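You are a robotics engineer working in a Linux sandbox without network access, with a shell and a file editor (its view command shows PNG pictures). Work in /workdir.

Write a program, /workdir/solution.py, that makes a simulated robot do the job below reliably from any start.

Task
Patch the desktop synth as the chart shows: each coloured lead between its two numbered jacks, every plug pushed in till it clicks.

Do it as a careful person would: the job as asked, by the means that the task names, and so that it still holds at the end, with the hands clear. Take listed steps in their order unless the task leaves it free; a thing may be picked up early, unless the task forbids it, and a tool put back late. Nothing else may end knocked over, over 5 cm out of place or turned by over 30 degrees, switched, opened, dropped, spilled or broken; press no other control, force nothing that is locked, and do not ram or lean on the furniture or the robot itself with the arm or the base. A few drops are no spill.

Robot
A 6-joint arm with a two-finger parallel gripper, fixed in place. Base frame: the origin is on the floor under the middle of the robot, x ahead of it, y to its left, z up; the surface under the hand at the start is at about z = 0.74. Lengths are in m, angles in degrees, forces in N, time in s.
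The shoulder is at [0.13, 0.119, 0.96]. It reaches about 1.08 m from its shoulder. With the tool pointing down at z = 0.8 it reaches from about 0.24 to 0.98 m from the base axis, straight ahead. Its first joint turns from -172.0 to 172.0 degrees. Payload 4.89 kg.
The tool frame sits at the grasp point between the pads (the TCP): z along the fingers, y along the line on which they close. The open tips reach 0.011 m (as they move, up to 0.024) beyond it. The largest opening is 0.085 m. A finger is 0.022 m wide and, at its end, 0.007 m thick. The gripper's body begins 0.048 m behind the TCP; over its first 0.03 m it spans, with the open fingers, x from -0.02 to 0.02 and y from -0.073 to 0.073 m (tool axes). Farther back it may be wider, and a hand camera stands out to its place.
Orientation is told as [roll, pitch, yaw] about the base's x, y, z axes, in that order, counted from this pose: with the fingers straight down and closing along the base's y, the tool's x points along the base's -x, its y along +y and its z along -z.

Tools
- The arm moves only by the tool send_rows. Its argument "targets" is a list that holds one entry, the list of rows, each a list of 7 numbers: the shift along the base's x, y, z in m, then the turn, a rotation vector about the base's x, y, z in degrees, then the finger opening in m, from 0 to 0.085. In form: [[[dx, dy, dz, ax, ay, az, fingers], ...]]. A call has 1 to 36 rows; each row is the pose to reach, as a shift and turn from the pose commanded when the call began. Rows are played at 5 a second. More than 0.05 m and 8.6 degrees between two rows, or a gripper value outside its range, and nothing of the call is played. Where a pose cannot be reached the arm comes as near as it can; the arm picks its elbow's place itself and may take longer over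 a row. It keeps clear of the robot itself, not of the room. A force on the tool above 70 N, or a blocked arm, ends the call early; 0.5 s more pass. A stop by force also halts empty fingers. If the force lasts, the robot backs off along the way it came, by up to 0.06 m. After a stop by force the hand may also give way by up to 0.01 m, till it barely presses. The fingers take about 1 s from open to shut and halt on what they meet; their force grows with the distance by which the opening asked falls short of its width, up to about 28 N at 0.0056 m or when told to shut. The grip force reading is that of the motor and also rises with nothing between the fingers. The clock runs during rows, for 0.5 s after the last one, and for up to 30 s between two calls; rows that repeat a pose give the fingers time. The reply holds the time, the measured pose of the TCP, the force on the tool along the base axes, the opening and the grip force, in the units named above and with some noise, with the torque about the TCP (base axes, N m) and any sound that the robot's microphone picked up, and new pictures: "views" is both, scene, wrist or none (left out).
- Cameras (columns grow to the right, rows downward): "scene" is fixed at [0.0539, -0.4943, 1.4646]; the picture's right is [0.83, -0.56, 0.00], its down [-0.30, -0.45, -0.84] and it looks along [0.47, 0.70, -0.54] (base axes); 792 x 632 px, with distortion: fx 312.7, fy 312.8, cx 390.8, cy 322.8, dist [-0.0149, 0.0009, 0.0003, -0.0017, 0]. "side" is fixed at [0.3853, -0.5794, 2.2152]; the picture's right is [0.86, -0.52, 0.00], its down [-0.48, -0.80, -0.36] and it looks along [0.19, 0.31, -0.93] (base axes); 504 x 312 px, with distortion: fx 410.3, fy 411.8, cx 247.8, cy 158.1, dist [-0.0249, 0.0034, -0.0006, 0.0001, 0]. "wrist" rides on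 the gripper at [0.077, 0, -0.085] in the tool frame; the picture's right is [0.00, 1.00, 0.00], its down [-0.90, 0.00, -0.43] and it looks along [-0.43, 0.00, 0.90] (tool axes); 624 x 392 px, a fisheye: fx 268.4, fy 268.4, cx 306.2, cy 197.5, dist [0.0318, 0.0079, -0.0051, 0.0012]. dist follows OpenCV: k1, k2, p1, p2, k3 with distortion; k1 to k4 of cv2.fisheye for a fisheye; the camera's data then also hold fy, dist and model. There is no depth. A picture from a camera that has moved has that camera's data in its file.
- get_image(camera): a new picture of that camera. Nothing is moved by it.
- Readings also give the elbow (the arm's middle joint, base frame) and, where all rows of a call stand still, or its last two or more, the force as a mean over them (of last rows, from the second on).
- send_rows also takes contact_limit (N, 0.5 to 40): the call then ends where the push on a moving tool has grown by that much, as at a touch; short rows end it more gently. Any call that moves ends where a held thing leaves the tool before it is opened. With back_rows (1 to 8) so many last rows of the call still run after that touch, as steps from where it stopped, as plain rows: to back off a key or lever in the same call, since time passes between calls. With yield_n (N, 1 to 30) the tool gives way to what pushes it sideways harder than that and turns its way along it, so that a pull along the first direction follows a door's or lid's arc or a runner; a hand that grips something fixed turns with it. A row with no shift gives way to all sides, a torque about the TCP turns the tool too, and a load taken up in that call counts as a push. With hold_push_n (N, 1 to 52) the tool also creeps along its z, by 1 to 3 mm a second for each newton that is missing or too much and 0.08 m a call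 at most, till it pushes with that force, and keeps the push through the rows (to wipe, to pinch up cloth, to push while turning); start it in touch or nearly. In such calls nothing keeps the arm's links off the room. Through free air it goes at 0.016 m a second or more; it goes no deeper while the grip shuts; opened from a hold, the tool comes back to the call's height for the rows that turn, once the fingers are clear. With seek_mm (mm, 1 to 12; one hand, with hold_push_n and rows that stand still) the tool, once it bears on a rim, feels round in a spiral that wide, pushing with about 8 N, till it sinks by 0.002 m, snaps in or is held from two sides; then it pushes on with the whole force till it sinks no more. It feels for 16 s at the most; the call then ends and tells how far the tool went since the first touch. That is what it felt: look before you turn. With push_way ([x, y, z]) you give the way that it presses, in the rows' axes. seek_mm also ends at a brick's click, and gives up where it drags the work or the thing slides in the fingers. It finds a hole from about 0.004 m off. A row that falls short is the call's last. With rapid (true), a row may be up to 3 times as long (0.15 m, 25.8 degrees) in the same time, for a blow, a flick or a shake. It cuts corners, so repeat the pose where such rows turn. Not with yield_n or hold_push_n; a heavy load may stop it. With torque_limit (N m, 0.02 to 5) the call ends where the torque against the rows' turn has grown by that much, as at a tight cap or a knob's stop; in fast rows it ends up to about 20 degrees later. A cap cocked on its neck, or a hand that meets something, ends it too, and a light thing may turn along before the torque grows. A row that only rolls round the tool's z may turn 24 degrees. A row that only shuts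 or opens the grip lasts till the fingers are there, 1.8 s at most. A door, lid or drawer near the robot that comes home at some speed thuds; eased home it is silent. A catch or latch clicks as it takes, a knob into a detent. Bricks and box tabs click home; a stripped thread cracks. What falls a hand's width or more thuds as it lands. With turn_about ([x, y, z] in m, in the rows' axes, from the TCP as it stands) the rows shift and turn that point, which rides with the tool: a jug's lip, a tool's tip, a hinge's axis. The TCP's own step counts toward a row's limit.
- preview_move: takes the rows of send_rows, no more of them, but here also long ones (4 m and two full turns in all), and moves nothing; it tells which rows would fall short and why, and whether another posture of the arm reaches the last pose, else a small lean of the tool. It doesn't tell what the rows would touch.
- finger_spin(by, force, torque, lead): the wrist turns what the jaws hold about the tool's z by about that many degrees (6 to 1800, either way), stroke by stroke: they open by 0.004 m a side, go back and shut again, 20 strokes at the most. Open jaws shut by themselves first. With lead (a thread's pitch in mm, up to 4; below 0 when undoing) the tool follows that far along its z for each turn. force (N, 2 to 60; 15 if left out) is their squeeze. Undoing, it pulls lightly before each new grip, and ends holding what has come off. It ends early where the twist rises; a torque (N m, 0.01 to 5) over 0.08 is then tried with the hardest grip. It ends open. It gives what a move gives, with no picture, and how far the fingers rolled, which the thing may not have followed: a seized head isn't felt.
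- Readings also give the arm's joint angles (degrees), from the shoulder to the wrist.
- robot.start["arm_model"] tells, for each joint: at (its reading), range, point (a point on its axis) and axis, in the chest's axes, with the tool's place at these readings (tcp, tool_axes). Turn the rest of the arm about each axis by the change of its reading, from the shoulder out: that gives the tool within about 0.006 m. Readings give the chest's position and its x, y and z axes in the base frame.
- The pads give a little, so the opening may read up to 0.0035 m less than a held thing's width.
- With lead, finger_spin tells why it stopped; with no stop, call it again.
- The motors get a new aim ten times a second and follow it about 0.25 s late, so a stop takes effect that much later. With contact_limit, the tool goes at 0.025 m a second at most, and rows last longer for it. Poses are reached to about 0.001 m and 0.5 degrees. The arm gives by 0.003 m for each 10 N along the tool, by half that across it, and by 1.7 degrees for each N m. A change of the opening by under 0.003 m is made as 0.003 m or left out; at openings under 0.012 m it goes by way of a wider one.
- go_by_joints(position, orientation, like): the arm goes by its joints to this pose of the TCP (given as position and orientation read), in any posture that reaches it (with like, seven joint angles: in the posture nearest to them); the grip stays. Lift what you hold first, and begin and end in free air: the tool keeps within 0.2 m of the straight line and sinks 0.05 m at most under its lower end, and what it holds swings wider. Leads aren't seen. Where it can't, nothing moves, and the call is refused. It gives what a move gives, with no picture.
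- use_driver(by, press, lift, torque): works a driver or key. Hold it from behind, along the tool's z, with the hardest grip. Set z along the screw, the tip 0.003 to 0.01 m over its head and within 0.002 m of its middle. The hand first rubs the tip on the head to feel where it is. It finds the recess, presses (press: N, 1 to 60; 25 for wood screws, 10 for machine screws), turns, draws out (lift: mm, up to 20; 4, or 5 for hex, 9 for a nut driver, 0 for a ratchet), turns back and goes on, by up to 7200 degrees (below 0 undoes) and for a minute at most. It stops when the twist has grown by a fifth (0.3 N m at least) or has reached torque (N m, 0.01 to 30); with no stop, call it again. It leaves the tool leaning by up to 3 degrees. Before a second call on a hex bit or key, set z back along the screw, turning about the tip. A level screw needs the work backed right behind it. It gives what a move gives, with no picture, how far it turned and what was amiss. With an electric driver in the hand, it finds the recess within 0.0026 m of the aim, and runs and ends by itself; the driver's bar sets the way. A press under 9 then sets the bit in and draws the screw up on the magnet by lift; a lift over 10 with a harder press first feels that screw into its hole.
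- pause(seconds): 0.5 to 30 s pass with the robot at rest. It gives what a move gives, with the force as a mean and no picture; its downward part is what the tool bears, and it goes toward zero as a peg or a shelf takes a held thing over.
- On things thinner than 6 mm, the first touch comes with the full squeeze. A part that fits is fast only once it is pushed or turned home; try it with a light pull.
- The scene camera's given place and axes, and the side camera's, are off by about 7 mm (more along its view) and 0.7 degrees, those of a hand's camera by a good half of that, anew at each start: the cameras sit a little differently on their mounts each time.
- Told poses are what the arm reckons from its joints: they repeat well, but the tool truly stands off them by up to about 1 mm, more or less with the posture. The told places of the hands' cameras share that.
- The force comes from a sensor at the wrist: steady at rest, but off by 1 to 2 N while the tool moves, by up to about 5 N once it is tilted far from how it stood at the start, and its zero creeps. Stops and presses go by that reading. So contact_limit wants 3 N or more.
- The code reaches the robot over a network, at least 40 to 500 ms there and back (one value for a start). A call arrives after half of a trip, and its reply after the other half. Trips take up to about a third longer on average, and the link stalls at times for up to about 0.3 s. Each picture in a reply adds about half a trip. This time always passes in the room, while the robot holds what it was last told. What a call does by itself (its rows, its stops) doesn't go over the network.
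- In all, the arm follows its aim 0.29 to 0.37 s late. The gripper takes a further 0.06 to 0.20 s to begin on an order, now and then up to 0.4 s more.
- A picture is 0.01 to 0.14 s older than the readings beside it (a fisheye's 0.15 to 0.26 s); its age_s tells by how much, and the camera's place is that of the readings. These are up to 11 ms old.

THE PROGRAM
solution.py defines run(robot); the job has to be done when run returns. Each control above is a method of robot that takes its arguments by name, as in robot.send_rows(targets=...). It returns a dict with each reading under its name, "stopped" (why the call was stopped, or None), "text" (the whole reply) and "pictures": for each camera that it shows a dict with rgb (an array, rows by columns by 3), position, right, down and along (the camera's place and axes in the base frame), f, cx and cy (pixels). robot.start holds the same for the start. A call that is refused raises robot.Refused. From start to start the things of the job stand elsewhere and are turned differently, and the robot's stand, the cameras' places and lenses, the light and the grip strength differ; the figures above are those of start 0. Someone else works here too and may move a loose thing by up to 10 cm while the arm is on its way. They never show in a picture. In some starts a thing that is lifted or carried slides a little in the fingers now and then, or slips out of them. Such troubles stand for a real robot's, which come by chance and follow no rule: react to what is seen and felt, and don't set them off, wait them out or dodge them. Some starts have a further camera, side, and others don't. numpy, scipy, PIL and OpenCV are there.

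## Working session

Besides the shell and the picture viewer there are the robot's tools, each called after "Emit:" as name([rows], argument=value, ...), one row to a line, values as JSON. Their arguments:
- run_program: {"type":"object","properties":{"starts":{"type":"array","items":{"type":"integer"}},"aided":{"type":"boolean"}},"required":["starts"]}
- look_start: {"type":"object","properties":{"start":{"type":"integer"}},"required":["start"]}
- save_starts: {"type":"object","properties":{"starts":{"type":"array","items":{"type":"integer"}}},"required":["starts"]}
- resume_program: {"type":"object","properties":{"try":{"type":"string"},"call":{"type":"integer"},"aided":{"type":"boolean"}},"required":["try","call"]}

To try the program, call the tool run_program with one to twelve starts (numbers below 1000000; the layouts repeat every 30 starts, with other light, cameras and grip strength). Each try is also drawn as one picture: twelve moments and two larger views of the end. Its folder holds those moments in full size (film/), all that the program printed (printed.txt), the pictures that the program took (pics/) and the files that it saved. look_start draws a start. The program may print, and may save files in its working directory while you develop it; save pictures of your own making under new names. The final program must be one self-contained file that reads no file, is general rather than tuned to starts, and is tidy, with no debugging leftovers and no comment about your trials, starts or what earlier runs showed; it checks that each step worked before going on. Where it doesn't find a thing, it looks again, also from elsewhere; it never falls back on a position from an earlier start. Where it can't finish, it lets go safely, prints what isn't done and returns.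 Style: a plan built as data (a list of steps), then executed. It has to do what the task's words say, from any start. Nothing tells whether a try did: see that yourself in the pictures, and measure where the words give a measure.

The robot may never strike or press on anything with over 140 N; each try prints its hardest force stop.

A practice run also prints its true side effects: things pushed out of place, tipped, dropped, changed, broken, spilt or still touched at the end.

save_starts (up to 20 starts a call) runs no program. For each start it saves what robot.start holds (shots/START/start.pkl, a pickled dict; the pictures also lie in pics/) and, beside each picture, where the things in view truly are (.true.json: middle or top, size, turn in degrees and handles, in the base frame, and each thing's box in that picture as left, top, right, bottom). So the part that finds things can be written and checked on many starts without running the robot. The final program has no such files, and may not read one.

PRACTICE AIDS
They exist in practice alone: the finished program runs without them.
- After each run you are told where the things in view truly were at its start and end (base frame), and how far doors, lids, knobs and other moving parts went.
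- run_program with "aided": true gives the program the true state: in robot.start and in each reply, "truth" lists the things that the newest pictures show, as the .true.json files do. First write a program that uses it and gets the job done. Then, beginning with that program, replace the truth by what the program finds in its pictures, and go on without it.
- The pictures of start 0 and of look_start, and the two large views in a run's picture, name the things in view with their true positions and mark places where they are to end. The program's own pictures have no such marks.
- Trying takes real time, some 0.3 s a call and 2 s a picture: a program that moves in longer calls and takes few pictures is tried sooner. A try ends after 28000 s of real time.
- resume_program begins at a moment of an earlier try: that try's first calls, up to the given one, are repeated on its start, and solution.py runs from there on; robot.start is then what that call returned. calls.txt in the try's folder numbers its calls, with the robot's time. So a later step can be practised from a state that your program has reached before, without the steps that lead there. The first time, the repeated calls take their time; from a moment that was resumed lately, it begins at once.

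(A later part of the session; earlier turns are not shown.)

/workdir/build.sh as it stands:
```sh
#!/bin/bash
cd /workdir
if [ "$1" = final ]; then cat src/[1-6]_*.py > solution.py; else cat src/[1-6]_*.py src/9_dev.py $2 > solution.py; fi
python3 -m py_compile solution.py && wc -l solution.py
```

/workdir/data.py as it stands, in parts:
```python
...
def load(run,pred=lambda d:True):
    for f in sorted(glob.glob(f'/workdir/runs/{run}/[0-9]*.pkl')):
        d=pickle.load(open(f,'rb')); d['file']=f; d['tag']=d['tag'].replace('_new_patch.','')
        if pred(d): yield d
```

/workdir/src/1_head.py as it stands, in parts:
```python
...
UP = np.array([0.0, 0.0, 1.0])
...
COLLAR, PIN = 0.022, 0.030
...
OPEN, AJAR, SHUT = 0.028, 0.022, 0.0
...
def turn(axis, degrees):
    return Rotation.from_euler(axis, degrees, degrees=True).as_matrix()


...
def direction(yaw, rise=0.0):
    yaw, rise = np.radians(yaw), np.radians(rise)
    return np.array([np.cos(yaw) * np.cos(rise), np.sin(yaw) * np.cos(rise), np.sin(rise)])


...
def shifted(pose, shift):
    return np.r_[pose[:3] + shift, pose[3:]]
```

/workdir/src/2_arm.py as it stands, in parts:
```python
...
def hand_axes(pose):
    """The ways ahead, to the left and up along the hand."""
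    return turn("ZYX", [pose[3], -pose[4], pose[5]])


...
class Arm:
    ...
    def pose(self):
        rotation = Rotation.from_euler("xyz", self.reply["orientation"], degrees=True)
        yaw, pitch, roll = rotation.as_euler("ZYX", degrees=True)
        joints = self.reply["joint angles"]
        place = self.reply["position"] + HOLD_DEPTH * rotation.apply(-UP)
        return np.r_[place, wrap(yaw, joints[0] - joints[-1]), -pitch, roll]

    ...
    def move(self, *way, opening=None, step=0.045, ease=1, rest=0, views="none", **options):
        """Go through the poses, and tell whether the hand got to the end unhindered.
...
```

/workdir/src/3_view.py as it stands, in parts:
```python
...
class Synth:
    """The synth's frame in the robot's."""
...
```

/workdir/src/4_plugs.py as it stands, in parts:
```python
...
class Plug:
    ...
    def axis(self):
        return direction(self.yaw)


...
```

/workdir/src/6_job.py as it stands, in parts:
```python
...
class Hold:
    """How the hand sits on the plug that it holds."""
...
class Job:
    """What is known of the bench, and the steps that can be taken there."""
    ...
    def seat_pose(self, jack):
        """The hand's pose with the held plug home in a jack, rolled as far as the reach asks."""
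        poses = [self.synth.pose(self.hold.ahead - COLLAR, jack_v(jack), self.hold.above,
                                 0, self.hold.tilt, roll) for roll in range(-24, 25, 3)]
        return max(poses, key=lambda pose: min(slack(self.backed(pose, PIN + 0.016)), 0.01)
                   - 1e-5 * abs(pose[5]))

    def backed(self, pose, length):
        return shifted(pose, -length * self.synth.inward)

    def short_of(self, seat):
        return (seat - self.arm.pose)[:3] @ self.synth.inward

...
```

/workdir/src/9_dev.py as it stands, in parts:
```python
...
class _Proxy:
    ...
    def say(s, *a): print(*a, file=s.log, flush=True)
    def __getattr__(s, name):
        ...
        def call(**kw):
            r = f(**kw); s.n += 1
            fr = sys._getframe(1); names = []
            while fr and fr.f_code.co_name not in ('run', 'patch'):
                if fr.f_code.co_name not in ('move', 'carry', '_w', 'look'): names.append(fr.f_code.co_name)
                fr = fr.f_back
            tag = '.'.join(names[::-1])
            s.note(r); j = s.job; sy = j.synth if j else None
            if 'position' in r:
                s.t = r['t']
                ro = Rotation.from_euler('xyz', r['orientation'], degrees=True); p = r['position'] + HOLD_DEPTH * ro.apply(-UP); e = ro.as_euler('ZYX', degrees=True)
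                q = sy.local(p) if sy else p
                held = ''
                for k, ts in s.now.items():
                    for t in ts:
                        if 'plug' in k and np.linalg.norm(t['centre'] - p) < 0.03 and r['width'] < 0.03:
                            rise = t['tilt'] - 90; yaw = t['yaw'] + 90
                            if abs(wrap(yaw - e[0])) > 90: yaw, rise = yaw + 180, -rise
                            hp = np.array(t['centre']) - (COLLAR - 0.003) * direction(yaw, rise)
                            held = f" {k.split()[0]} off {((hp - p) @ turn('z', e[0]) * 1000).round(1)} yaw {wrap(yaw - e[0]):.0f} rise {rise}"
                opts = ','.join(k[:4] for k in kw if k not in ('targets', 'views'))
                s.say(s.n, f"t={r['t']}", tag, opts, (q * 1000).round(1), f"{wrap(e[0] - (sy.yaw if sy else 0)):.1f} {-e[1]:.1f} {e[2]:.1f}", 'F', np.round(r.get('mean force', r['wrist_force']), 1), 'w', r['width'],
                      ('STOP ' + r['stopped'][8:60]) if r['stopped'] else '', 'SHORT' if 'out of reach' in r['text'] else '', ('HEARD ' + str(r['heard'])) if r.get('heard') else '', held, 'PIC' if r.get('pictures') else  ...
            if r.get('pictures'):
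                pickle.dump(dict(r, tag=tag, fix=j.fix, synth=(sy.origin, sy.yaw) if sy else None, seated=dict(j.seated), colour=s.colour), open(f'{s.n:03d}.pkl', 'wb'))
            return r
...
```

```bash
cd /workdir && cat lib.py data.py mont.py | head -80; python3 - <<'E'
import pickle, cv2, numpy as np
ims=[]
for n in (33,81,131,141,171,338):
    d=pickle.load(open(f'/workdir/runs/012_start46/{n:03d}.pkl','rb'))
    im=d['pictures']['wrist']['rgb'][60:220,226:386]
    ims.append(cv2.resize(im,None,fx=3,fy=3,interpolation=cv2.INTER_CUBIC))
m=np.vstack([np.hstack(ims[:3]),np.hstack(ims[3:])])
cv2.imwrite('/workdir/v1.png',m[...,::-1])
E
```

```text
import glob
for _f in sorted(glob.glob('/workdir/src/[1-5]_*.py')): exec(compile(open(_f).read(),_f,'exec'))
np.set_printoptions(suppress=True,linewidth=200)
def true_plugs(d,colour):
    out={}
    for t in d.get('truth') or []:
        if t['name']==colour+' synth plug':
            rise=t['tilt']-90; p=out[tuple(t['centre'])]=Plug(np.array(t['centre'])-(COLLAR-0.003)*direction(t['yaw']+90,rise),t['yaw']+90); p.rise=rise; p.centre=np.array(t['centre'])
    return list(out.values())
RUNS=['011_start%d'%i for i in (0,1,2,3,5,9,11,16)]
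import pickle,glob,numpy as np
def load(run,pred=lambda d:True):
    for f in sorted(glob.glob(f'/workdir/runs/{run}/[0-9]*.pkl')):
        d=pickle.load(open(f,'rb')); d['file']=f; d['tag']=d['tag'].replace('_new_patch.','')
        if pred(d): yield d
import sys,pickle,numpy as np,cv2
def load(f):
    if f.endswith('.pkl'):
        d=pickle.load(open(f,'rb')); p=list(d['pictures'].values())[0] if 'pictures' in d else d
        return p['rgb'][:,:,::-1].copy()
    return cv2.imread(f)
def mont(ims,cols,out,scale=1):
    h=max(i.shape[0] for i in ims); w=max(i.shape[1] for i in ims)
    rows=(len(ims)+cols-1)//cols
    M=np.zeros((rows*h,cols*w,3),np.uint8)
    for k,i in enumerate(ims): M[k//cols*h:k//cols*h+i.shape[0],k%cols*w:k%cols*w+i.shape[1]]=i
    if scale!=1: M=cv2.resize(M,None,fx=scale,fy=scale,interpolation=cv2.INTER_CUBIC if scale>1 else cv2.INTER_AREA)
    cv2.imwrite(out,M)
if __name__=='__main__':
    mont([load(f) for f in sys.argv[4:]],int(sys.argv[2]),sys.argv[1],float(sys.argv[3]))
```

View /workdir/v1.png

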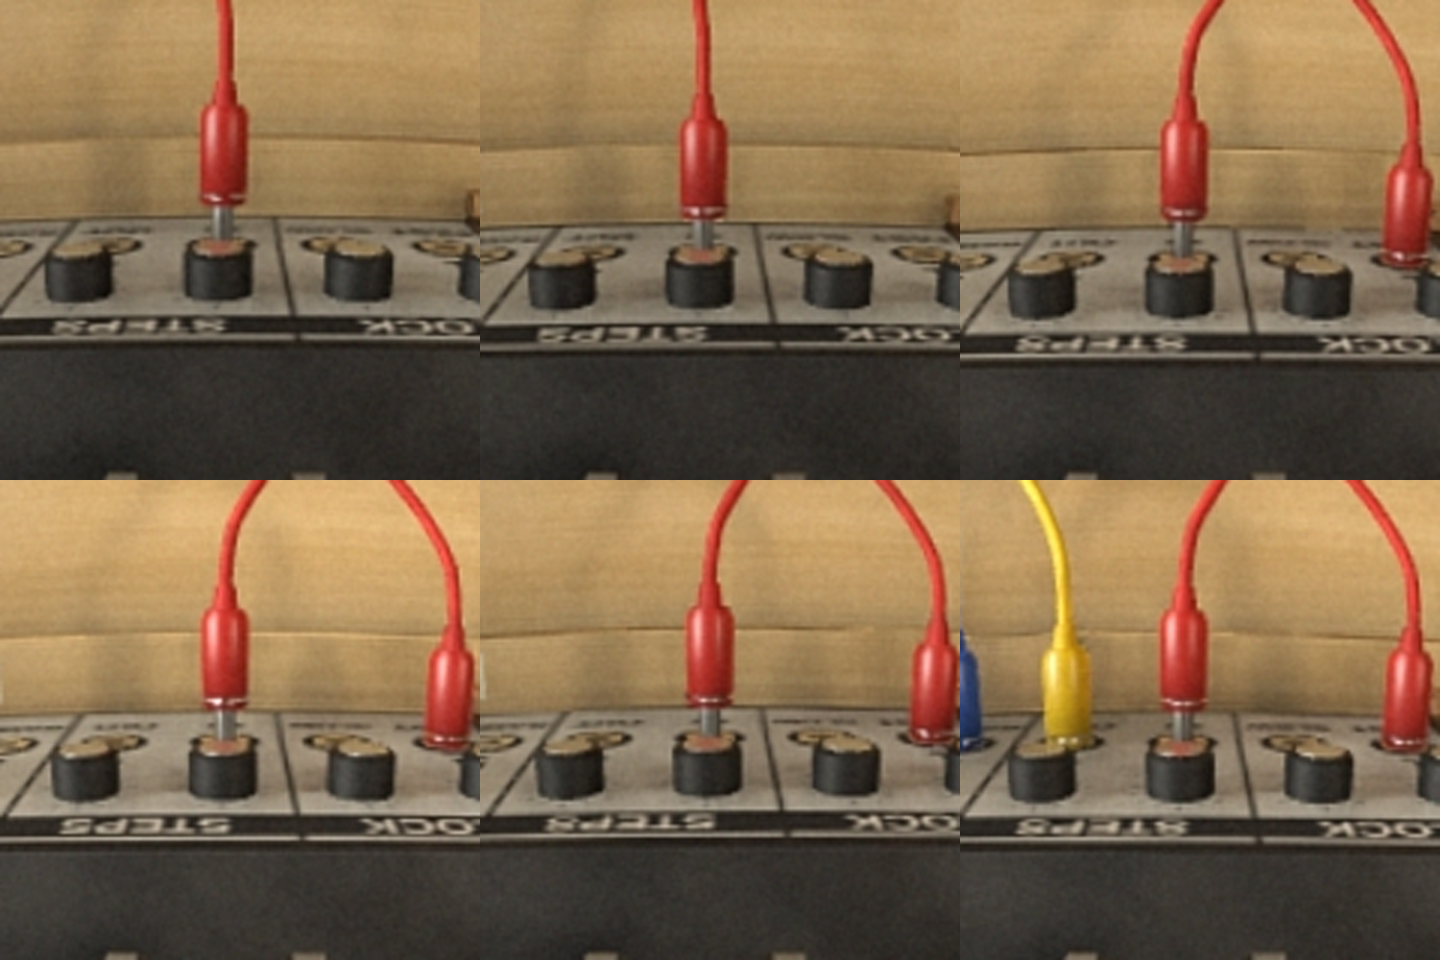

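```bash
cd /workdir && python3 - <<'E'
import re
p='src/2_arm.py'; s=open(p).read()
s=s.replace('''    """The ways ahead, to the left and up along the hand."""
    return turn("ZYX", [pose[3], -pose[4], pose[5]])''','''    """The ways ahead, to the left and up along the hand, which rolls about the plug's axis."""
    return turn("ZXY", [pose[3], pose[5], -pose[4]])''')
s=s.replace('''yaw, pitch, roll = rotation.as_euler("ZYX", degrees=True)''','''yaw, roll, pitch = rotation.as_euler("ZXY", degrees=True)''')
open(p,'w').write(s)
p='src/9_dev.py'; s=open(p).read()
s=s.replace("e = ro.as_euler('ZYX', degrees=True)","e = ro.as_euler('ZXY', degrees=True)[[0, 2, 1]]")
s=s.replace("""'w', r['width'],""","""*(('T', (np.array(r['wrist_torque']) @ sy.axes).round(2)) if sy and ('insert' in tag or 'push' in tag or 'exp' in tag) else ()), 'w', r['width'],""")
s=s.replace("""np.round(r.get('mean force', r['wrist_force']), 1)""","""np.round(np.array(r.get('mean force', r['wrist_force'])) @ (sy.axes if sy else np.eye(3)), 1)""")
open(p,'w').write(s)
E
python3 - <<'E'
import pickle
d=pickle.load(open('/workdir/runs/012_start46/033.pkl','rb'))
print(d.keys()); print(d['text']); print(d['synth'], d['fix'])
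E
sed -n 15,30p runs/012_start46/calls.txt | cut -c1-200; sed -n 245,280p runs/012_start46/log.txt | cut -c1-220; grep -c snap runs/012_start4*/log.txt
```

```text
dict_keys(['stopped', 'text', 't', 'position', 'orientation', 'wrist_force', 'mean force', 'wrist_torque', 'width', 'grasp_force', 'joint angles', 'elbow', "joints allow a turn about the tool's z of", 'chest position', 'chest axes', 'truth', 'pictures', 'tag', 'fix', 'synth', 'seated', 'colour'])
t: 85.5
position: [0.4515, 0.0277, 0.944]
orientation: [0.0, -0.2, 0.6]
wrist_force: [0.0, 0.8, 0.1]
mean force: [-0.07, 0.88, -0.12]
wrist_torque: [-0.12, 0.02, -0.02]
width: 0.022
grasp_force: 0.0
joint angles: [-16.0, -9.9, 0.0, 129.4, 119.7, 89.9, -16.6]
elbow: [-0.009, 0.0269, 1.379]
joints allow a turn about the tool's z of: [190.0, -150.0]
chest position: [0.0, -0.0002, 0.9599]
chest axes: [[1.0, 0.0, 0.0], [0.0, 1.0, 0.0], [0.0, 0.0, 1.0]]
(array([ 0.43480541, -0.1083488 ,  0.79930778]), np.float64(0.5194375017749167)) [ 0.00500248  0.00419973 -0.00523495 -0.00650894  0.00351658  0.00424492]
15 35.1 s send_rows
16 36.1 s send_rows
17 37.8 s send_rows
18 38.9 s send_rows
19 43.3 s send_rows
20 46.8 s send_rows
21 48.5 s send_rows
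22 50.9 s send_rows
23 55.0 s send_rows
24 57.7 s send_rows
25 59.6 s send_rows
26 63.7 s send_rows
27 64.6 s send_rows
28 76.6 s send_rows
29 79.4 s send_rows
30 80.3 s send_rows
   seen ['[-105 -140  -53] -69 m0.92', '[-144  -55  -53] 125 m0.66', '[-144  -55  -53] 125 m0.66'] TRUE [([0, 34, 1], -1, 1), ([-97, -159, -53], -68, 0)]
   take [-105 -140  -53] -69 m0.92 [10.  0.]
195 t=414.8 pick.touch_down  [-104.3 -139.3   -3. ] -68.5 10.0 0.1 F [-1.7  1.1  0.5] w 0.0285     
196 t=417.2 pick.touch_down cont [-104.6 -139.5  -45.7] -68.5 10.0 0.2 F [-1.6  1.2  0.9] w 0.0285     yellow off [ 1.6 -0.5 -7.6] yaw 1 rise 0 
197 t=419.5 pick.touch_down cont [-104.2 -139.8  -53.5] -68.5 10.0 0.1 F [-0.4  1.1  1.9] w 0.0285 STOP in row 8: the force on the tool changed by as much a    yellow off [ 1.2 -0.8  0.2] yaw 1 rise 0 
198 t=420.4 pick.touch_down  [-104.2 -139.8  -53.5] -68.5 10.0 0.2 F [-0.7  0.9  1.3] w 0.0285     yellow off [ 1.2 -0.8  0.2] yaw 1 rise 0 
199 t=422.1 pick.grip  [-104.  -139.6  -52.9] -68.4 9.8 -0.3 F [-1.1  1.4  1.5] w 0.0132     yellow off [ 1.7 -0.2  0.3] yaw 1 rise 1 
200 t=423.2 pick  [-104.4 -139.1  -28.7] -68.4 9.8 -0.3 F [-0.8  0.9 -0.1] w 0.0132     yellow off [1.4 0.4 0.4] yaw 1 rise 0 
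===== insert yellow 4
201 t=426.8 insert  [-77.3 102.3  40. ] -0.1 10.0 11.9 F [-0.1  0.6  0.7] w 0.0127     yellow off [1.5 0.7 0.3] yaw 3 rise 1 
202 t=428.7 insert.find_hole  [-61.1 101.8   0. ] -0.1 9.9 11.9 F [-0.4  0.6  0.8] w 0.0127     yellow off [1.3 0.1 0.3] yaw 3 rise 1 
203 t=432.4 insert.find_hole cont [-40.1 101.3  -0.4] -0.3 9.9 11.9 F [-3.5 -3.1  0.5] w 0.0127     yellow off [ 1.3 -0.2  0.7] yaw 2 rise 1 
   hole [ 0.  -1.  -0.5] above 0.1
204 t=435.2 insert.push_home cont [-24.6 101.7  -1. ] -0.2 8.8 12.1 F [-20.3  -0.3   3.2] w 0.0132     yellow off [-3.3  0.2  1.4] yaw 2 rise 1 
205 t=436.7 insert.push_home cont [-19.4 102.   -1.6] -0.2 8.5 12.1 F [-25.5  -1.7   1.8] w 0.0132     yellow off [-8.5 -0.1  2. ] yaw 2 rise 1 
206 t=437.9 insert.push_home cont [-19.3 102.1  -1.6] -0.2 8.5 12.2 F [-28.1  -2.    2.7] w 0.0132     yellow off [-8.6 -0.2  2. ] yaw 2 rise 1 
207 t=438.8 insert.push_home  [-19.3 102.1  -1.8] -0.4 9.5 12.2 F [ 1.9  2.5 -2.6] w 0.0132     yellow off [-8.6 -0.2  2.1] yaw 2 rise 1 
208 t=440.7 insert.push_home.withdraw.grip  [-19.4 102.2  -1.8] -0.5 9.4 12.2 F [-0.5  0.5  0.4] w 0.022     yellow off [-8.5  0.   2.2] yaw 1 rise 1 
209 t=442.1 insert.push_home.withdraw  [-24.9  95.1  28.3] -0.0 9.8 11.9 F [-0.7  0.6  0.4] w 0.022     
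===== confirm yellow 4
210 t=444.4 confirm.inspect  [ 17.3 102.  125.3] 0.3 0.3 0.0 F [-0.7  0.8  0.5] w 0.022     PIC
   gap 4 5.8 0.88 TRUE [([-9, 102, 1], 0, 1)]
211 t=446.6 confirm.regrip  [-36.1  93.2  39.1] 0.2 10.3 11.8 F [-0.1 -0.4  0.2] w 0.022     
212 t=449.2 confirm.regrip cont [-28.7 102.3  -0.2] 0.1 9.9 12.1 F [-1.   0.6  0.7] w 0.022     yellow off [ 0.8 -0.1  0.5] yaw 0 rise 1 
213 t=451.2 confirm.regrip.grip  [-28.8 101.9  -0.2] -0.2 9.8 12.0 F [ 0.1 -0.6  0.8] w 0.0132     yellow off [0.9 0.4 0.5] yaw 1 rise 1 
214 t=452.9 confirm.push_home cont [-23.7 102.   -0. ] -0.3 9.0 12.1 F [-15.5  -3.2   2.9] w 0.0132     yellow off [-0.1  0.3  0.4] yaw 1 rise 1 
215 t=454.3 confirm.push_home cont [-20.4 101.8  -0.1] -0.2 8.8 12.2 F [-18.4  -2.5   3.7] w 0.0132     yellow off [-0.5  0.1  0.5] yaw 2 rise 1 
216 t=455.4 confirm.push_home cont [-17.8 101.7  -0.3] -0.2 9.0 12.0 F [-16.   -3.8   2.3] w 0.0132   HEARD snap  yellow off [-0.   0.2  0.7] yaw 2 rise 1 
217 t=456.3 confirm.push_home  [-17.9 101.6  -0.5] -0.2 9.5 12.1 F [-1.7 -0.5  0.3] w 0.0132     yellow off [0.  0.2 0.9] yaw 2 rise 1 
218 t=457.9 confirm.push_home.withdraw.grip  [-17.8 101.7  -0.4] 0.3 10.2 12.2 F [-1.1  0.3  0.2] w 0.022     yellow off [-0.1  0.5  0.8] yaw 0 rise 1 
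219 t=459.2 confirm.push_home.withdraw  [-23.   95.8  28.9] 0.3 10.2 12.2 F [-0.8  0.2 -0.1] w 0.022     
220 t=461.5 confirm.inspect  [ 17.5 102.3 125.7] -0.1 0.1 -0.2 F [-0.8  1.1  0.2] w 0.022     PIC
   gap 4 -4.5 0.9 TRUE [([1, 102, 1], 0, 1)]
===== pick blue -1
221 t=464.4 pick.search  [249.3 360.4 124.9] -0.1 0.1 -0.2 F [-0.5  1.4  0.3] w 0.028     PIC
   seen ['[239 268 -38] -1 m0.97', '[239 309 -38] -1 m0.97', '[240 268 -38] -1 m0.97', '[120 269 -38] 179 m0.61', '[122 317 -38] 175 m0.60'] TRUE [([258, 308, -37], -1, 0), ([258, 268, -37], 0, 0)]
runs/012_start43/log.txt:10
runs/012_start46/log.txt:9
```

```bash
cd /workdir && cat > exp1.py <<'E'

def _run(robot):
    job = Job(robot); arm = job.arm
    job.synth = Synth([0.43480541, -0.1083488, 0.79930778], 0.5194375)
    job.fix = np.array([0.00500248, 0.00419973, -0.00523495, -0.00650894, 0.00351658, 0.00424492])
    arm.opening = SHUT; robot.colour = 'red'
    job.hold = Hold(10, 0.0001)
    for jack, dy, dt in [(3, 0, 0), (7, 0, 0), (7, 1, 0), (7, -1, 0), (7, 0, 1), (7, 0, -1), (7, 2, 0), (7, -2, 0), (7, 0, 2), (7, 0, -2), (7, 3, 0), (7, -3, 0), (7, 0, 3), (7, 0, -3), (7, 0, 0)]:
        exp(job, jack, dy, dt)

def exp(job, jack, dy, dt):
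    arm = job.arm; job.arm.robot.say('===== exp', jack, dy, dt)
    seat0 = job.seat_pose(jack)
    seat = seat0 + [0, 0, 0, dy, dt, 0]
    seat[:3] -= 0.035 * (direction(job.synth.yaw + dy, dt) - job.synth.inward)
    arm.move(shifted(job.backed(seat, PIN + 0.025), 0.02 * UP), step=0.03)
    arm.move(job.backed(seat, PIN + 0.009), step=0.015, rest=3)
    arm.move(job.backed(seat, PIN - 0.013), step=0.0015, contact_limit=9, rest=3)
    clicks = arm.clicks
    for out in (0.012, 0.009, 0.006, 0.003, 0, -0.003, -0.005):
        arm.move(job.backed(seat, out), step=0.0015, rest=3, contact_limit=30)
        if arm.clicks > clicks or abs(arm.reply['wrist_force'][0]) > 18: break
    job.arm.robot.say('RESULT', jack, dy, dt, arm.clicks > clicks, round(job.short_of(seat) * 1000, 1))
    arm.move(job.backed(seat, PIN + 0.02), step=0.004)
E
./build.sh dev exp1.py
```

```text
1161 solution.py
```

Emit:
resume_program(try="012_start46", call=23, aided=true)

```text
start 46: the program ran to its end; ended at 358 s after 134 calls; force stops 0; side effects: ds red b is still touched; picture: runs/013_start46/film.png
truly, at the start (base frame, m): red synth lead middle [0.583, 0.341, 0.758]; red synth plug middle [0.686, 0.362, 0.762], turned -89.0 degrees; red synth plug middle [0.687, 0.322, 0.762], turned -89.0 degrees; yellow synth lead middle [0.584, 0.261, 0.758]; yellow synth plug middle [0.687, 0.282, 0.762], turned -89.0 degrees; yellow synth plug middle [0.688, 0.242, 0.762], turned -89.0 degrees; blue synth lead middle [0.585, 0.182, 0.758]; blue synth plug middle [0.688, 0.202, 0.762], turned -89.0 degrees; blue synth plug middle [0.689, 0.162, 0.762], turned -89.0 degrees; green synth lead middle [0.592, -0.391, 0.758]; green synth plug middle [0.696, -0.37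, 0.762], turned -89.0 degrees; green synth plug middle [0.696, -0.41, 0.762], turned -89.0 degrees; white synth lead middle [0.594, -0.473, 0.758]; white synth plug middle [0.697, -0.452, 0.762], turned -89.0 degrees; white synth plug middle [0.697, -0.492, 0.762], turned -89.0 degrees; desktop synth middle [0.473, -0.109, 0.821], turned -89.0 degrees
truly, at the end (base frame, m): red synth lead middle [0.276, -0.072, 0.757]; red synth plug middle [0.313, 0.059, 0.746], turned -18.0 degrees; red synth plug middle [0.382, -0.109, 0.801], turned -90.0 degrees; yellow synth lead middle [0.584, 0.261, 0.758]; yellow synth plug middle [0.687, 0.282, 0.762], turned -89.0 degrees; yellow synth plug middle [0.688, 0.242, 0.762], turned -89.0 degrees; blue synth lead middle [0.585, 0.182, 0.758]; blue synth plug middle [0.688, 0.202, 0.762], turned -89.0 degrees; blue synth plug middle [0.689, 0.162, 0.762], turned -89.0 degrees; green synth lead middle [0.592, -0.391, 0.758]; green synth plug middle [0.696, -0.369, 0.762], turned -89.0 degrees; green synth plug middle [0.696, -0.41, 0.762], turned -89.0 degrees; white synth lead middle [0.594, -0.473, 0.758]; white synth plug middle [0.697, -0.452, 0.762], turned -89.0 degrees; white synth plug middle [0.698, -0.492, 0.762], turned -89.0 degrees; desktop synth middle [0.474, -0.108, 0.821], turned -89.0 degrees
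truly, parts that move: kitchen scale tare button slides from 0 (shut) to 2 (open) mm: -0 at the start, -0 to -0 on the way, -0 at the end
```

```bash
cd /workdir && cut -c1-175 runs/013_start46/log.txt | sed 's/^[0-9]* t=[0-9.]* exp//; s/STOP.*  red/STOP red/' | awk '/=====/{n=0} {n++; if(n!=2 && n!=3) print}' | head -140
```

```text
===== exp 3 0 0
3 t=63.3 _run.exp cont [-41.2 135.7  -0.1] -0.3 9.8 -18.3 F [-8.5 -2.8  1.9] T [-0.06 -0.2   0.04] w 0.014 STOP red off
4 t=65.6 _run.exp cont [-36.1 135.4   0.2] -0.1 9.8 -18.1 F [-6.3 -2.9  0.1] T [-0.14 -0.05 -0.15] w 0.014     red off [1.6 0.3 0.5] yaw -0 rise 0 
5 t=67.6 _run.exp cont [-34.7 135.2   0.3] -0.1 9.7 -18.3 F [-11.4  -2.7   1.1] T [-0.14 -0.07 -0.08] w 0.014     red off [1.1 0.4 0.4] yaw -0 rise 0 
6 t=69.5 _run.exp cont [-33.7 135.3   0.1] 0.0 9.5 -18.2 F [-16.1  -1.9   1.6] T [-0.1  -0.05 -0.1 ] w 0.014     red off [1.2 0.3 0.5] yaw -1 rise 0 
7 t=71.4 _run.exp cont [-28.7 135.5  -0.1] -0.0 9.6 -18.2 F [-10.6  -1.4   0.5] T [-0.18  0.02 -0.13] w 0.014     red off [1.1 0.1 0.8] yaw -0 rise 0 
8 t=73.3 _run.exp cont [-25.4 135.3  -0.2] -0.0 9.6 -18.2 F [-10.8  -2.1   1.2] T [-0.12  0.05 -0.11] w 0.014     red off [0.8 0.3 0.9] yaw -0 rise 0 
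9 t=75.3 _run.exp cont [-22.9 135.3  -0.2] -0.1 9.6 -18.3 F [-11.4  -3.1   1.7] T [-0.15 -0.04 -0.15] w 0.014   HEARD snap  red off [1.3 0.2 0.9] yaw -0 rise 0 
RESULT 3 0 0 True 0.9
10 t=78.8 _run.exp  [-72.2 136.    0.4] 0.0 10.1 -18.0 F [-0.4 -0.1 -1. ] T [-0.03 -0.07  0.01] w 0.014   HEARD pop  red off [1.6 0.9 0.7] yaw -1 rise -1 
===== exp 7 0 0
13 t=86.6 _run.exp cont [-41.3  -0.3   0.8] -0.1 9.9 -0.3 F [-5.8 -1.7  0.8] T [-0.07 -0.07 -0.12] w 0.014     red off [ 1.5 -0.   0.2] yaw -0 rise -1 
14 t=88.7 _run.exp cont [-35.4  -0.5   0.8] -0.1 10.1 0.1 F [-5.1 -1.3  0.3] T [ 0.02 -0.1  -0.03] w 0.014     red off [1.6 0.1 0.2] yaw -0 rise -1 
15 t=90.7 _run.exp cont [-34.   -0.4   0.6] -0.2 9.7 0.0 F [-11.   -1.8   0.7] T [-0.03  0.02 -0.08] w 0.0135     red off [1.2 0.1 0.4] yaw -0 rise -1 
16 t=92.6 _run.exp cont [-32.7  -0.4   0.4] -0.2 9.5 0.1 F [-14.   -0.7   1.6] T [-0.08  0.16 -0.06] w 0.0135     red off [0.9 0.  0.3] yaw -0 rise 0 
17 t=94.5 _run.exp cont [-29.2  -0.6  -0.2] -0.2 9.4 -0.1 F [-13.3  -2.8   1.7] T [-0.14  0.17 -0.08] w 0.0135     red off [0.4 0.2 0.9] yaw -0 rise 0 
18 t=96.4 _run.exp cont [-25.2  -0.4   0.2] -0.2 9.5 0.0 F [-9.8 -1.7 -0.5] T [-0.04  0.15 -0.07] w 0.0135     red off [ 0.4 -0.   0.5] yaw -0 rise 0 
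19 t=98.4 _run.exp cont [-22.1  -0.6  -0.1] -0.2 9.6 0.0 F [-10.5  -1.8   0.8] T [ 0.02  0.15 -0.04] w 0.0135   HEARD snap  red off [0.3 0.2 0.8] yaw -0 rise 0 
RESULT 7 0 0 True 0.1
20 t=101.9 _run.exp  [-71.9  -0.5   0.6] -0.1 10.2 0.1 F [-0.2 -0.5 -0.2] T [ 0.06 -0.02  0.01] w 0.0132   HEARD pop  red off [1.1 0.5 0.4] yaw -0 rise -1 
===== exp 7 1 0
23 t=108.9 _run.exp cont [-40.6  -1.3   1. ] 0.8 10.0 0.0 F [-5.4 -2.   0.3] T [-0.08 -0.03 -0.15] w 0.0132     red off [0.8 0.7 1. ] yaw -0 rise -1 
24 t=111.0 _run.exp cont [-35.   -1.1   0.8] 0.8 10.0 0.1 F [-4.2 -1.6  0.3] T [-0.09 -0.11 -0.11] w 0.0132     red off [1.2 0.4 0.2] yaw -0 rise -1 
25 t=112.9 _run.exp cont [-33.8  -1.3   0.8] 0.7 9.8 0.0 F [-11.7  -2.2   0.9] T [-0.07 -0.04 -0.13] w 0.0132     red off [1.  0.6 0.2] yaw -0 rise -1 
26 t=114.9 _run.exp cont [-32.2  -1.2   0.8] 0.7 9.6 0.0 F [-14.7  -2.6   1.8] T [-0.08  0.07 -0.16] w 0.0132     red off [0.4 0.5 0.3] yaw -0 rise -1 
27 t=116.8 _run.exp cont [-27.9  -1.2   0.6] 0.7 9.8 0.0 F [-9.5 -2.8  0.8] T [-0.03 -0.01 -0.14] w 0.0132     red off [1.1 0.5 0.4] yaw -0 rise -1 
28 t=118.7 _run.exp cont [-24.7  -1.3   0.6] 0.8 9.8 0.0 F [-9.8 -2.2  0.9] T [-0.02  0.01 -0.09] w 0.0132     red off [0.9 0.6 0.4] yaw -0 rise -1 
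29 t=120.7 _run.exp cont [-22.   -0.9   0.5] 0.7 9.7 0.1 F [-9.8 -1.4  1.2] T [-0.1   0.13 -0.11] w 0.0132   HEARD snap  red off [1.2 0.1 0.5] yaw -0 rise -1 
RESULT 7 1 0 True 0.1
30 t=124.2 _run.exp  [-71.8  -1.1   0.2] 0.9 10.1 0.1 F [-0.1  0.7  0. ] T [-0.08  0.02 -0.02] w 0.0132   HEARD pop  red off [1.  0.7 0.8] yaw -0 rise -1 
===== exp 7 -1 0
33 t=131.2 _run.exp cont [-40.8   0.2   0.8] -1.1 9.8 -0.1 F [-5.3 -1.   0.8] T [-0.08 -0.03 -0.05] w 0.0132     red off [1.  0.5 0.2] yaw 1 rise -1 
34 t=133.4 _run.exp cont [-35.4   0.1   0.4] -1.1 9.8 -0.1 F [-5.9 -1.4  0.2] T [-0.08 -0.06 -0.05] w 0.0132     red off [ 0.6 -0.4  0.6] yaw 1 rise -1 
35 t=135.4 _run.exp cont [-34.9   0.    0.6] -1.0 9.6 -0.1 F [-10.6  -1.3   0.9] T [-0.09 -0.04 -0.01] w 0.0132     red off [ 1.1 -0.3  0.5] yaw 1 rise -1 
36 t=137.3 _run.exp cont [-33.4  -0.    0.4] -1.1 9.3 -0.2 F [-17.4  -3.    2.2] T [-0.08  0.14 -0.02] w 0.0127     red off [ 0.6 -0.3  0.3] yaw 1 rise 0 
37 t=139.2 _run.exp cont [-29.2  -0.3   0.2] -1.1 9.3 -0.2 F [-14.2  -3.3   1.1] T [-0.04  0.08  0.02] w 0.0127     red off [ 0.4 -0.1  0.5] yaw 1 rise 0 
38 t=141.2 _run.exp cont [-25.4  -0.3  -0. ] -1.0 9.4 -0.1 F [-12.6  -2.1   1.8] T [-0.05  0.11  0.05] w 0.0127     red off [ 0.6 -0.1  0.7] yaw 1 rise 0 
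39 t=143.1 _run.exp cont [-23.3  -0.4   0.1] -1.1 9.4 -0.2 F [-13.5  -2.1   1.4] T [-0.11 -0.02  0.02] w 0.0127     red off [0.5 0.  0.6] yaw 1 rise 0 
40 t=144.8 _run.exp cont [-21.9  -0.2  -0. ] -1.1 9.3 -0.2 F [-15.2  -2.2   1.7] T [-0.11  0.07 -0.04] w 0.0127   HEARD snap  red off [ 1.1 -0.3  0.7] yaw 1 rise 0 
RESULT 7 -1 0 True -0.1
41 t=148.3 _run.exp  [-71.9   0.5  -0.1] -1.0 9.9 -0.1 F [-0.1  0.  -0.4] T [ 0.    0.   -0.02] w 0.0127   HEARD pop  red off [1.1 0.5 0.8] yaw 1 rise 0 
===== exp 7 0 1
44 t=155.3 _run.exp cont [-40.7  -0.6  -0.7] -0.2 11.0 -0.0 F [-5.2 -1.   0.1] T [-0.1   0.03 -0.09] w 0.0127     red off [0.9 0.3 0.1] yaw -0 rise 1 
45 t=157.5 _run.exp cont [-35.6  -0.5  -0.7] -0.3 11.0 0.0 F [-5.2 -2.   0.8] T [-0.15  0.02 -0.11] w 0.0127     red off [0.8 0.2 1.1] yaw -0 rise 1 
46 t=159.4 _run.exp cont [-34.5  -0.5  -0.7] -0.2 10.8 0.0 F [-10.   -1.5   1.6] T [-0.11  0.06 -0.09] w 0.0127     red off [0.7 0.2 1. ] yaw -0 rise 1 
47 t=161.3 _run.exp cont [-32.5  -0.6  -0.6] -0.2 10.5 0.0 F [-15.4  -0.9   1.6] T [-0.14  0.12 -0.07] w 0.0127     red off [0.7 0.3 0.9] yaw -0 rise 1 
48 t=163.3 _run.exp cont [-29.2  -0.7  -0.8] -0.2 10.4 0.0 F [-14.7  -2.2   1.7] T [-0.13  0.2  -0.05] w 0.0127     red off [0.4 0.3 1.1] yaw -0 rise 1 
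49 t=165.2 _run.exp cont [-26.9  -0.7  -0.4] -0.2 10.4 0.0 F [-15.   -3.4   2.4] T [-0.08  0.15 -0.05] w 0.0127     red off [1.1 0.3 0.7] yaw -0 rise 1 
50 t=167.1 _run.exp cont [-22.   -0.6  -0.6] -0.3 10.6 0.0 F [-12.5  -2.2   1.5] T [-0.11  0.07 -0.1 ] w 0.0127   HEARD snap  red off [0.2 0.2 0.9] yaw -0 rise 1 
RESULT 7 0 1 True 0.0
51 t=170.6 _run.exp  [-72.   -0.8  -0.7] -0.1 11.2 0.0 F [-0.6  0.3 -0.3] T [-0.03 -0.07 -0.03] w 0.0127   HEARD pop  red off [0.2 0.8 1.1] yaw -0 rise 1 
===== exp 7 0 -1
54 t=177.6 _run.exp cont [-40.7  -0.6   1.7] -0.1 8.8 -0.1 F [-5.8 -0.4  1.3] T [-0.12 -0.05 -0.07] w 0.0127     red off [ 0.9 -0.   0.6] yaw 1 rise -2 
55 t=179.8 _run.exp cont [-35.6  -0.7   1.1] -0.2 8.9 -0.1 F [-5.1 -1.2  1. ] T [-0.13 -0.16 -0.08] w 0.0127     red off [0.8 0.1 0.9] yaw 1 rise -1 
56 t=181.7 _run.exp cont [-34.6  -0.7   1. ] -0.2 8.7 -0.2 F [-11.3  -2.    2. ] T [-0.14 -0.05 -0.07] w 0.0127     red off [0.8 0.  1. ] yaw 1 rise -1 
57 t=183.6 _run.exp cont [-32.7  -0.5   0.6] -0.3 8.4 -0.2 F [-16.2  -2.8   1.6] T [-0.11  0.07 -0.1 ] w 0.0127     red off [ 0.9 -0.2  0.4] yaw 1 rise -1 
58 t=185.5 _run.exp cont [-27.7  -0.5   0.2] -0.1 8.6 -0.1 F [-9.3 -0.6  0.9] T [-0.04  0.08 -0.07] w 0.0127     red off [0.9 0.1 0.5] yaw -0 rise 0 
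59 t=187.5 _run.exp cont [-24.5  -0.8   0.1] -0.1 8.6 -0.1 F [-9.7 -0.4  2. ] T [-0.15  0.   -0.07] w 0.0127     red off [0.7 0.4 0.6] yaw -0 rise 0 
60 t=189.4 _run.exp cont [-22.   -0.3   0.1] -0.3 8.6 -0.2 F [-9.9 -2.7  1. ] T [-0.12  0.04 -0.12] w 0.0127   HEARD snap  red off [ 0.2 -0.1  0.6] yaw -0 rise 0 
RESULT 7 0 -1 True 0.0
61 t=192.9 _run.exp  [-72.4  -0.7   0.4] -0.0 9.1 -0.1 F [-0.3  0.5  0. ] T [-0.05 -0.02 -0.03] w 0.0127   HEARD pop  red off [0.5 0.7 0.6] yaw -0 rise -1 
===== exp 7 2 0
64 t=199.9 _run.exp cont [-40.5  -2.3   0.1] 1.8 9.8 0.0 F [-4.7 -1.9  0.3] T [-0.11  0.   -0.14] w 0.0127     red off [0.7 0.4 0.6] yaw -0 rise 0 
65 t=202.0 _run.exp cont [-35.4  -2.3  -0. ] 1.9 9.8 0.0 F [-4.4 -1.1  0.7] T [-0.04 -0.06 -0.1 ] w 0.0127     red off [0.6 0.3 0.7] yaw -0 rise 0 
66 t=203.9 _run.exp cont [-34.3  -1.7   0.2] 1.8 9.6 0.0 F [-10.3  -1.    1.8] T [-0.06 -0.01 -0.17] w 0.0127     red off [ 0.5 -0.3  0.5] yaw -0 rise 0 
67 t=205.9 _run.exp cont [-32.4  -1.8   0.4] 1.7 9.4 0.0 F [-15.2  -2.4   2.4] T [-0.05  0.13 -0.21] w 0.0127     red off [ 0.5 -0.2  0.3] yaw -0 rise 0 
68 t=207.8 _run.exp cont [-28.7  -1.7   0.3] 1.7 9.4 0.1 F [-12.   -0.2   1.6] T [-0.08  0.12 -0.2 ] w 0.0132     red off [0.9 0.6 0.4] yaw -0 rise 0 
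69 t=209.8 _run.exp cont [-25.3  -1.8   0.2] 1.7 9.5 0.1 F [-12.4   0.3   2.1] T [-0.01  0.06 -0.18] w 0.0132     red off [0.5 0.7 0.5] yaw -0 rise 0 
70 t=211.7 _run.exp cont [-22.3  -1.8  -0. ] 1.8 9.5 0.1 F [-10.6  -0.3   1.8] T [ 0.02  0.1  -0.08] w 0.0132   HEARD snap  red off [0.5 0.6 0.7] yaw -0 rise 0 
RESULT 7 2 0 True 0.3
71 t=215.2 _run.exp  [-71.9  -2.   -0.1] 2.0 10.0 0.0 F [0.1 0.8 0.3] T [-0.1   0.03 -0.03] w 0.0132   HEARD pop  red off [0.1 0.4 0.8] yaw -0 rise 0 
===== exp 7 -2 0
74 t=222.2 _run.exp cont [-40.9   0.6   0.1] -1.9 9.9 0.0 F [-7.6  0.8  1.9] T [-0.05 -0.07  0.02] w 0.0127     red off [1.1 0.4 0.6] yaw 0 rise 0 
75 t=224.3 _run.exp cont [-35.4   0.4  -0. ] -1.8 9.8 0.0 F [-6.   0.4  0.8] T [ 0.01 -0.06  0.07] w 0.0127     red off [0.6 0.6 0.7] yaw 0 rise 0 
76 t=226.3 _run.exp cont [-34.4   0.3   0.2] -1.7 9.7 -0.1 F [-10.5  -0.1   1.6] T [-0.05  0.02  0.13] w 0.0127     red off [0.6 0.8 0.5] yaw 0 rise 0 
77 t=228.2 _run.exp cont [-34.4   0.3   0.3] -1.9 9.3 -0.1 F [-19.4  -2.3   2.9] T [-0.11  0.15  0.07] w 0.0127     red off [0.6 0.7 0.4] yaw 0 rise 0 
RESULT 7 -2 0 False 12.4
78 t=231.3 _run.exp  [-71.5   0.8   0. ] -2.0 10.1 0.0 F [ 0.1 -0.  -0.4] T [-0.01  0.03 -0.02] w 0.0127     red off [0.7 0.5 0.7] yaw 0 rise 0 
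===== exp 7 0 2
81 t=238.3 _run.exp cont [-40.6  -0.7  -1.5] -0.1 11.8 0.1 F [-7.  -1.   1.1] T [-0.03  0.03 -0.07] w 0.0127     red off [0.8 0.4 0.5] yaw -0 rise 2 
82 t=240.5 _run.exp cont [-36.1  -0.9  -1.5] 0.0 11.7 0.2 F [-7.9  0.3  1.6] T [0.   0.11 0.  ] w 0.0127     red off [0.3 0.6 0.5] yaw -1 rise 2 
83 t=242.4 _run.exp cont [-34.2  -0.8  -1.3] -0.2 11.5 0.1 F [-11.7  -1.9   2.2] T [-0.05  0.05 -0.06] w 0.0127     red off [0.4 0.4 0.3] yaw -0 rise 2 
84 t=244.3 _run.exp cont [-34.   -0.7  -1. ] -0.2 11.2 0.1 F [-19.6  -2.9   3.7] T [-0.02  0.15 -0.08] w 0.0127     red off [0.2 0.3 0.4] yaw -0 rise 1 
RESULT 7 0 2 False 12.0
85 t=247.4 _run.exp  [-71.9  -0.2  -1.3] -0.1 12.1 0.2 F [-0.2  0.7  0.1] T [-0.09 -0.01 -0.03] w 0.0127     red off [0.1 0.2 0.6] yaw -0 rise 1 
===== exp 7 0 -2
88 t=254.4 _run.exp cont [-41.1  -0.4   2.3] -0.2 7.9 0.1 F [-7.7 -1.7  1.9] T [-0.07 -0.1  -0.1 ] w 0.0127     red off [ 0.3 -0.2  0.1] yaw 1 rise -2 
89 t=256.6 _run.exp cont [-35.3  -0.8   1.3] -0.2 7.9 0.0 F [-6.5 -1.7  0.5] T [-0.11 -0.07 -0.09] w 0.0127     red off [0.5 0.2 1.1] yaw 1 rise -2 
90 t=258.5 _run.exp cont [-34.3  -0.7   1.2] -0.2 7.8 0.1 F [-10.6  -1.4   1.5] T [-0.07 -0.08 -0.05] w 0.0127     red off [0.5 0.  0.8] yaw 1 rise -1 
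91 t=260.4 _run.exp cont [-32.8  -0.7   1. ] -0.2 7.5 0.0 F [-15.   -2.3   1.7] T [-0.11  0.05 -0.07] w 0.0127     red off [-0.   0.1  0.1] yaw 1 rise -1 
92 t=262.3 _run.exp cont [-28.5  -0.5   0.4] -0.3 7.4 0.0 F [-13.8  -2.6   0.3] T [-0.17  0.05 -0.12] w 0.0127     red off [-0.3  0.1  0.3] yaw -0 rise 0 
93 t=264.3 _run.exp cont [-25.7  -0.5   0.5] -0.3 7.4 0.0 F [-11.3  -2.3  -0.6] T [-0.12  0.14 -0.1 ] w 0.0127     red off [-0.1  0.1  0.2] yaw -0 rise 0 
94 t=266.2 _run.exp cont [-21.7  -0.6   0.4] -0.2 7.4 0.1 F [-9.9 -0.8 -1. ] T [-0.1   0.1  -0.07] w 0.0127   HEARD snap  red off [-0.1  0.2  0.3] yaw -0 rise 0 
RESULT 7 0 -2 True -0.2
95 t=269.8 _run.exp  [-72.   -0.8   1.1] -0.1 8.0 0.1 F [0.2 0.6 0.3] T [-0.07  0.05 -0.04] w 0.0127   HEARD pop  red off [0.2 0.5 0.9] yaw 1 rise -1 
===== exp 7 3 0
98 t=276.7 _run.exp cont [-40.5  -3.   -0.3] 2.9 9.9 0.1 F [-5.7 -2.6  0.2] T [-0.15  0.05 -0.2 ] w 0.0127     red off [0.7 0.7 1. ] yaw -0 rise 0 
99 t=278.9 _run.exp cont [-36.2  -2.7  -0.2] 2.9 9.8 0.1 F [-8.6 -1.5  1. ] T [-0.09  0.06 -0.19] w 0.0127     red off [0.5 0.3 0.9] yaw -0 rise 0 
100 t=280.8 _run.exp cont [-34.3  -2.5  -0.1] 2.7 9.7 0.1 F [-11.6  -1.4   1.3] T [-0.08  0.11 -0.26] w 0.0132     red off [0.5 0.2 0.8] yaw -0 rise 0 
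101 t=282.7 _run.exp cont [-33.4  -2.3  -0.1] 2.6 9.4 0.2 F [-17.1  -2.2   2.4] T [-0.04  0.2  -0.26] w 0.0132     red off [0.6 0.3 0.8] yaw -1 rise 0 
102 t=284.6 _run.exp cont [-31.6  -2.7  -0.3] 2.6 9.1 0.2 F [-23.6  -1.1   3.5] T [-0.08  0.24 -0.27] w 0.0132     red off [-0.2  0.7  0.9] yaw -1 rise 0 
RESULT 7 3 0 False 9.6
103 t=287.8 _run.exp  [-71.3  -2.3   0.1] 3.2 10.1 0.1 F [0.  0.9 0.3] T [-0.1   0.01 -0.05] w 0.0132     red off [0.5 0.3 0.6] yaw -1 rise 0 
===== exp 7 -3 0
106 t=294.8 _run.exp cont [-41.8   1.9   0.3] -3.0 9.9 0.2 F [-8.7  0.3  1.6] T [-0.15 -0.07 -0.04] w 0.0127     red off [-0.  -0.6  0.4] yaw 0 rise 0 
107 t=296.9 _run.exp cont [-39.4   1.6   0.4] -3.1 9.6 -0.2 F [-17.   -1.2   3.4] T [-0.13  0.19 -0.05] w 0.0127     red off [ 0.6 -0.2  0.7] yaw 1 rise -1 
108 t=298.8 _run.exp cont [-36.5   0.9   0.1] -2.8 9.4 -0.3 F [-19.8  -2.4   2.4] T [-0.17  0.09  0.08] w 0.0127     red off [-0.3  0.5  0.6] yaw 0 rise 0 
RESULT 7 -3 0 False 14.6
109 t=301.7 _run.exp  [-71.5   1.4  -0.1] -2.9 10.2 -0.1 F [-0.3  0.4 -0.2] T [-0.07 -0.05 -0.02] w 0.0127     red off [-0.3  0.2  0.8] yaw 0 rise 0 
===== exp 7 0 3
112 t=308.3 _run.exp cont [-41.1  -0.7  -1.9] -0.3 12.7 0.0 F [-6.5 -1.6  1.1] T [-0.07 -0.1  -0.07] w 0.0127 STOP red 
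113 t=310.6 _run.exp cont [-36.4  -0.6  -1.7] -0.0 12.6 0.0 F [-9.7 -1.7  2.1] T [-0.12  0.01 -0.09] w 0.0127     red off [-0.3  0.6  0.8] yaw -2 rise 2 
114 t=312.5 _run.exp cont [-33.9  -0.7  -1.1] -0.0 12.5 0.0 F [-10.2  -0.5   2.1] T [-0.17  0.17 -0.12] w 0.0127     red off [0.1 0.4 0.2] yaw -0 rise 2 
115 t=314.4 _run.exp cont [-32.9  -0.7  -1.1] -0.0 12.2 0.0 F [-16.7  -1.7   2.6] T [-0.13  0.2  -0.1 ] w 0.0127     red off [0.1 0.4 0.4] yaw -0 rise 1 
116 t=316.4 _run.exp cont [-31.7  -0.6  -1.1] -0.0 11.9 0.0 F [-21.9  -2.2   3.7] T [-0.13  0.36 -0.08] w 0.0127     red off [-0.1  0.3  0.4] yaw -0 rise 1 
RESULT 7 0 3 False 9.7
117 t=319.5 _run.exp  [-72.4  -0.1  -2. ] 0.2 12.4 0.1 F [-0.5  0.7  0. ] T [-0.09 -0.06 -0.04] w 0.0127     red off [-0.4  0.1  1.4] yaw -1 rise 1 
===== exp 7 0 -3
120 t=325.1 _run.exp cont [-49.3  -0.2   2.2] 0.2 7.1 -0.1 F [-0.7  0.5 -0.3] T [-0.08 -0.09 -0.03] w 0.0127 STOP red o
121 t=328.7 _run.exp cont [-35.3  -0.7   1.1] -0.2 6.6 0.0 F [-6.8 -1.6 -0.5] T [-0.14 -0.05 -0.09] w 0.0127     red off [-0.5  0.1  0.9] yaw 1 rise -1 
122 t=330.6 _run.exp cont [-33.4  -0.5   0.9] -0.2 6.5 0.0 F [-10.7  -2.6  -0.9] T [-0.16 -0.04 -0.1 ] w 0.0127     red off [-0.4 -0.1  1.4] yaw 1 rise -2 
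123 t=332.5 _run.exp cont [-33.2  -0.5   0.9] -0.3 6.1 0.0 F [-19.6  -3.5   0.5] T [-0.2   0.07 -0.1 ] w 0.0127     red off [-0.6 -0.1  1.1] yaw 1 rise -1 
RESULT 7 0 -3 False 11.2
124 t=335.7 _run.exp  [-71.9  -0.2   1.3] -0.1 6.9 0.2 F [ 0.4  1.2 -0.1] T [-0.17  0.05 -0.03] w 0.0127     red off [ 0.1 -0.1  1. ] yaw 1 rise -2 
===== exp 7 0 0
127 t=342.7 _run.exp cont [-40.   -0.3  -0.7] -0.2 10.0 0.0 F [-4.1 -1.  -0.5] T [-0.06 -0.08 -0.09] w 0.0127     red off [ 0.2 -0.   1.1] yaw -0 rise 1 
128 t=344.8 _run.exp cont [-34.6  -0.3  -0.5] -0.1 9.8 0.0 F [-4.5 -0.2 -2. ] T [-0.07 -0.04 -0.05] w 0.0127     red off [-0.2 -0.   1.2] yaw -0 rise 0 
129 t=346.7 _run.exp cont [-33.1  -0.6  -0.7] -0.1 9.9 0.0 F [-6.   0.1  0.3] T [-0.12  0.06 -0.06] w 0.0127     red off [0.3 0.3 1.1] yaw -0 rise 1 
130 t=348.6 _run.exp cont [-31.5  -0.5  -0.3] -0.2 9.7 -0.1 F [-12.5  -0.9   1.9] T [-0.14  0.05 -0.09] w 0.0127     red off [-0.3  0.1  1. ] yaw -0 rise 0 
131 t=350.6 _run.exp cont [-28.2  -0.5  -0.3] -0.2 9.6 -0.1 F [-12.8  -1.4   1.8] T [-0.15 -0.01 -0.09] w 0.0127     red off [-0.6  0.1  1. ] yaw -0 rise 0 
132 t=352.5 _run.exp cont [-24.8  -0.7  -0.6] -0.1 9.7 0.0 F [-11.2  -0.1   1.7] T [-0.07  0.01 -0.02] w 0.0127     red off [0.  0.3 1. ] yaw -0 rise 1 
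133 t=354.4 _run.exp cont [-21.5  -0.8  -0.5] -0.1 9.7 -0.1 F [-10.4   0.1   1. ] T [-0.14  0.01 -0.05] w 0.0127   HEARD snap  red off [-0.3  0.3  0.9] yaw -0 rise 1 
RESULT 7 0 0 True -0.5
134 t=358.0 _run.exp  [-71.4  -0.7   0.3] -0.1 10.2 0.0 F [-0.6  0.9  0.2] T [-0.13 -0.07 -0.02] w 0.0127   HEARD pop  red off [-0.4  0.7  1.4] yaw -0 rise 0 
END 0 t 358.0 cpu 2
```

```bash
cd /workdir && cat > exp1.py <<'E'

def _run(robot):
    job = Job(robot); arm = job.arm
    job.synth = Synth([0.43480541, -0.1083488, 0.79930778], 0.5194375)
    job.fix = np.array([0.00500248, 0.00419973, -0.00523495, -0.00650894, 0.00351658, 0.00424492])
    arm.opening = SHUT; robot.colour = 'red'
    job.hold = Hold(10, 0.0001)
    for jack, dy, dt in [(7, 0, 0), (7, 2, 0), (7, -2, 0), (7, 0, 2), (7, 0, -2), (7, 3, 0), (7, -3, 0), (7, 0, 3), (7, 0, -3), (7, -4, 0), (7, 3, 3), (3, -3, 0), (7, 0, 0)]:
        exp(job, jack, dy, dt)

def exp(job, jack, dy, dt):
    arm = job.arm; job.arm.robot.say('===== exp', jack, dy, dt)
    seat0 = job.seat_pose(jack)
    seat = seat0 + [0, 0, 0, dy, dt, 0]
    seat[:3] -= 0.04 * (direction(job.synth.yaw + dy, dt) - job.synth.inward)
    arm.move(shifted(job.backed(seat, PIN + 0.025), 0.02 * UP), step=0.03)
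    arm.move(job.backed(seat, PIN + 0.009), step=0.015, rest=3)
    if not arm.move(job.backed(seat, PIN - 0.013), step=0.0015, contact_limit=12, rest=1):
        arm.move(job.backed(seat, PIN - 0.013), step=0.0015, contact_limit=18, rest=1)
    clicks = arm.clicks
    for rock in (0, 2, 3):
        start = job.backed(seat, job.short_of(seat))
        way = []
        for k in range(1, 17 if rock else 9):
            a, b = rock * np.cos(k * np.pi / 4), rock * np.sin(k * np.pi / 4)
            if k == 16: a = b = 0
            way.append(start + np.r_[0.04 * (job.synth.inward - direction(job.synth.yaw + a, b)), a, b, 0])
        arm.aim = start if rock else arm.aim
        arm.move(*way, hold_push_n=19, push_way=list(job.synth.inward))
        arm.aim = job.backed(seat, job.short_of(seat))
        if arm.clicks > clicks: break
    job.arm.robot.say('RESULT', jack, dy, dt, arm.clicks > clicks, rock, round(job.short_of(seat) * 1000, 1), [t['centre'] for t in job.arm.robot.now.get('desktop synth', [])])
    arm.move(job.backed(arm.aim, 0.002), rest=2)
    arm.move(job.backed(seat, PIN + 0.02), step=0.004, rest=2)
E
./build.sh dev exp1.py
```

```text
1171 solution.py
```

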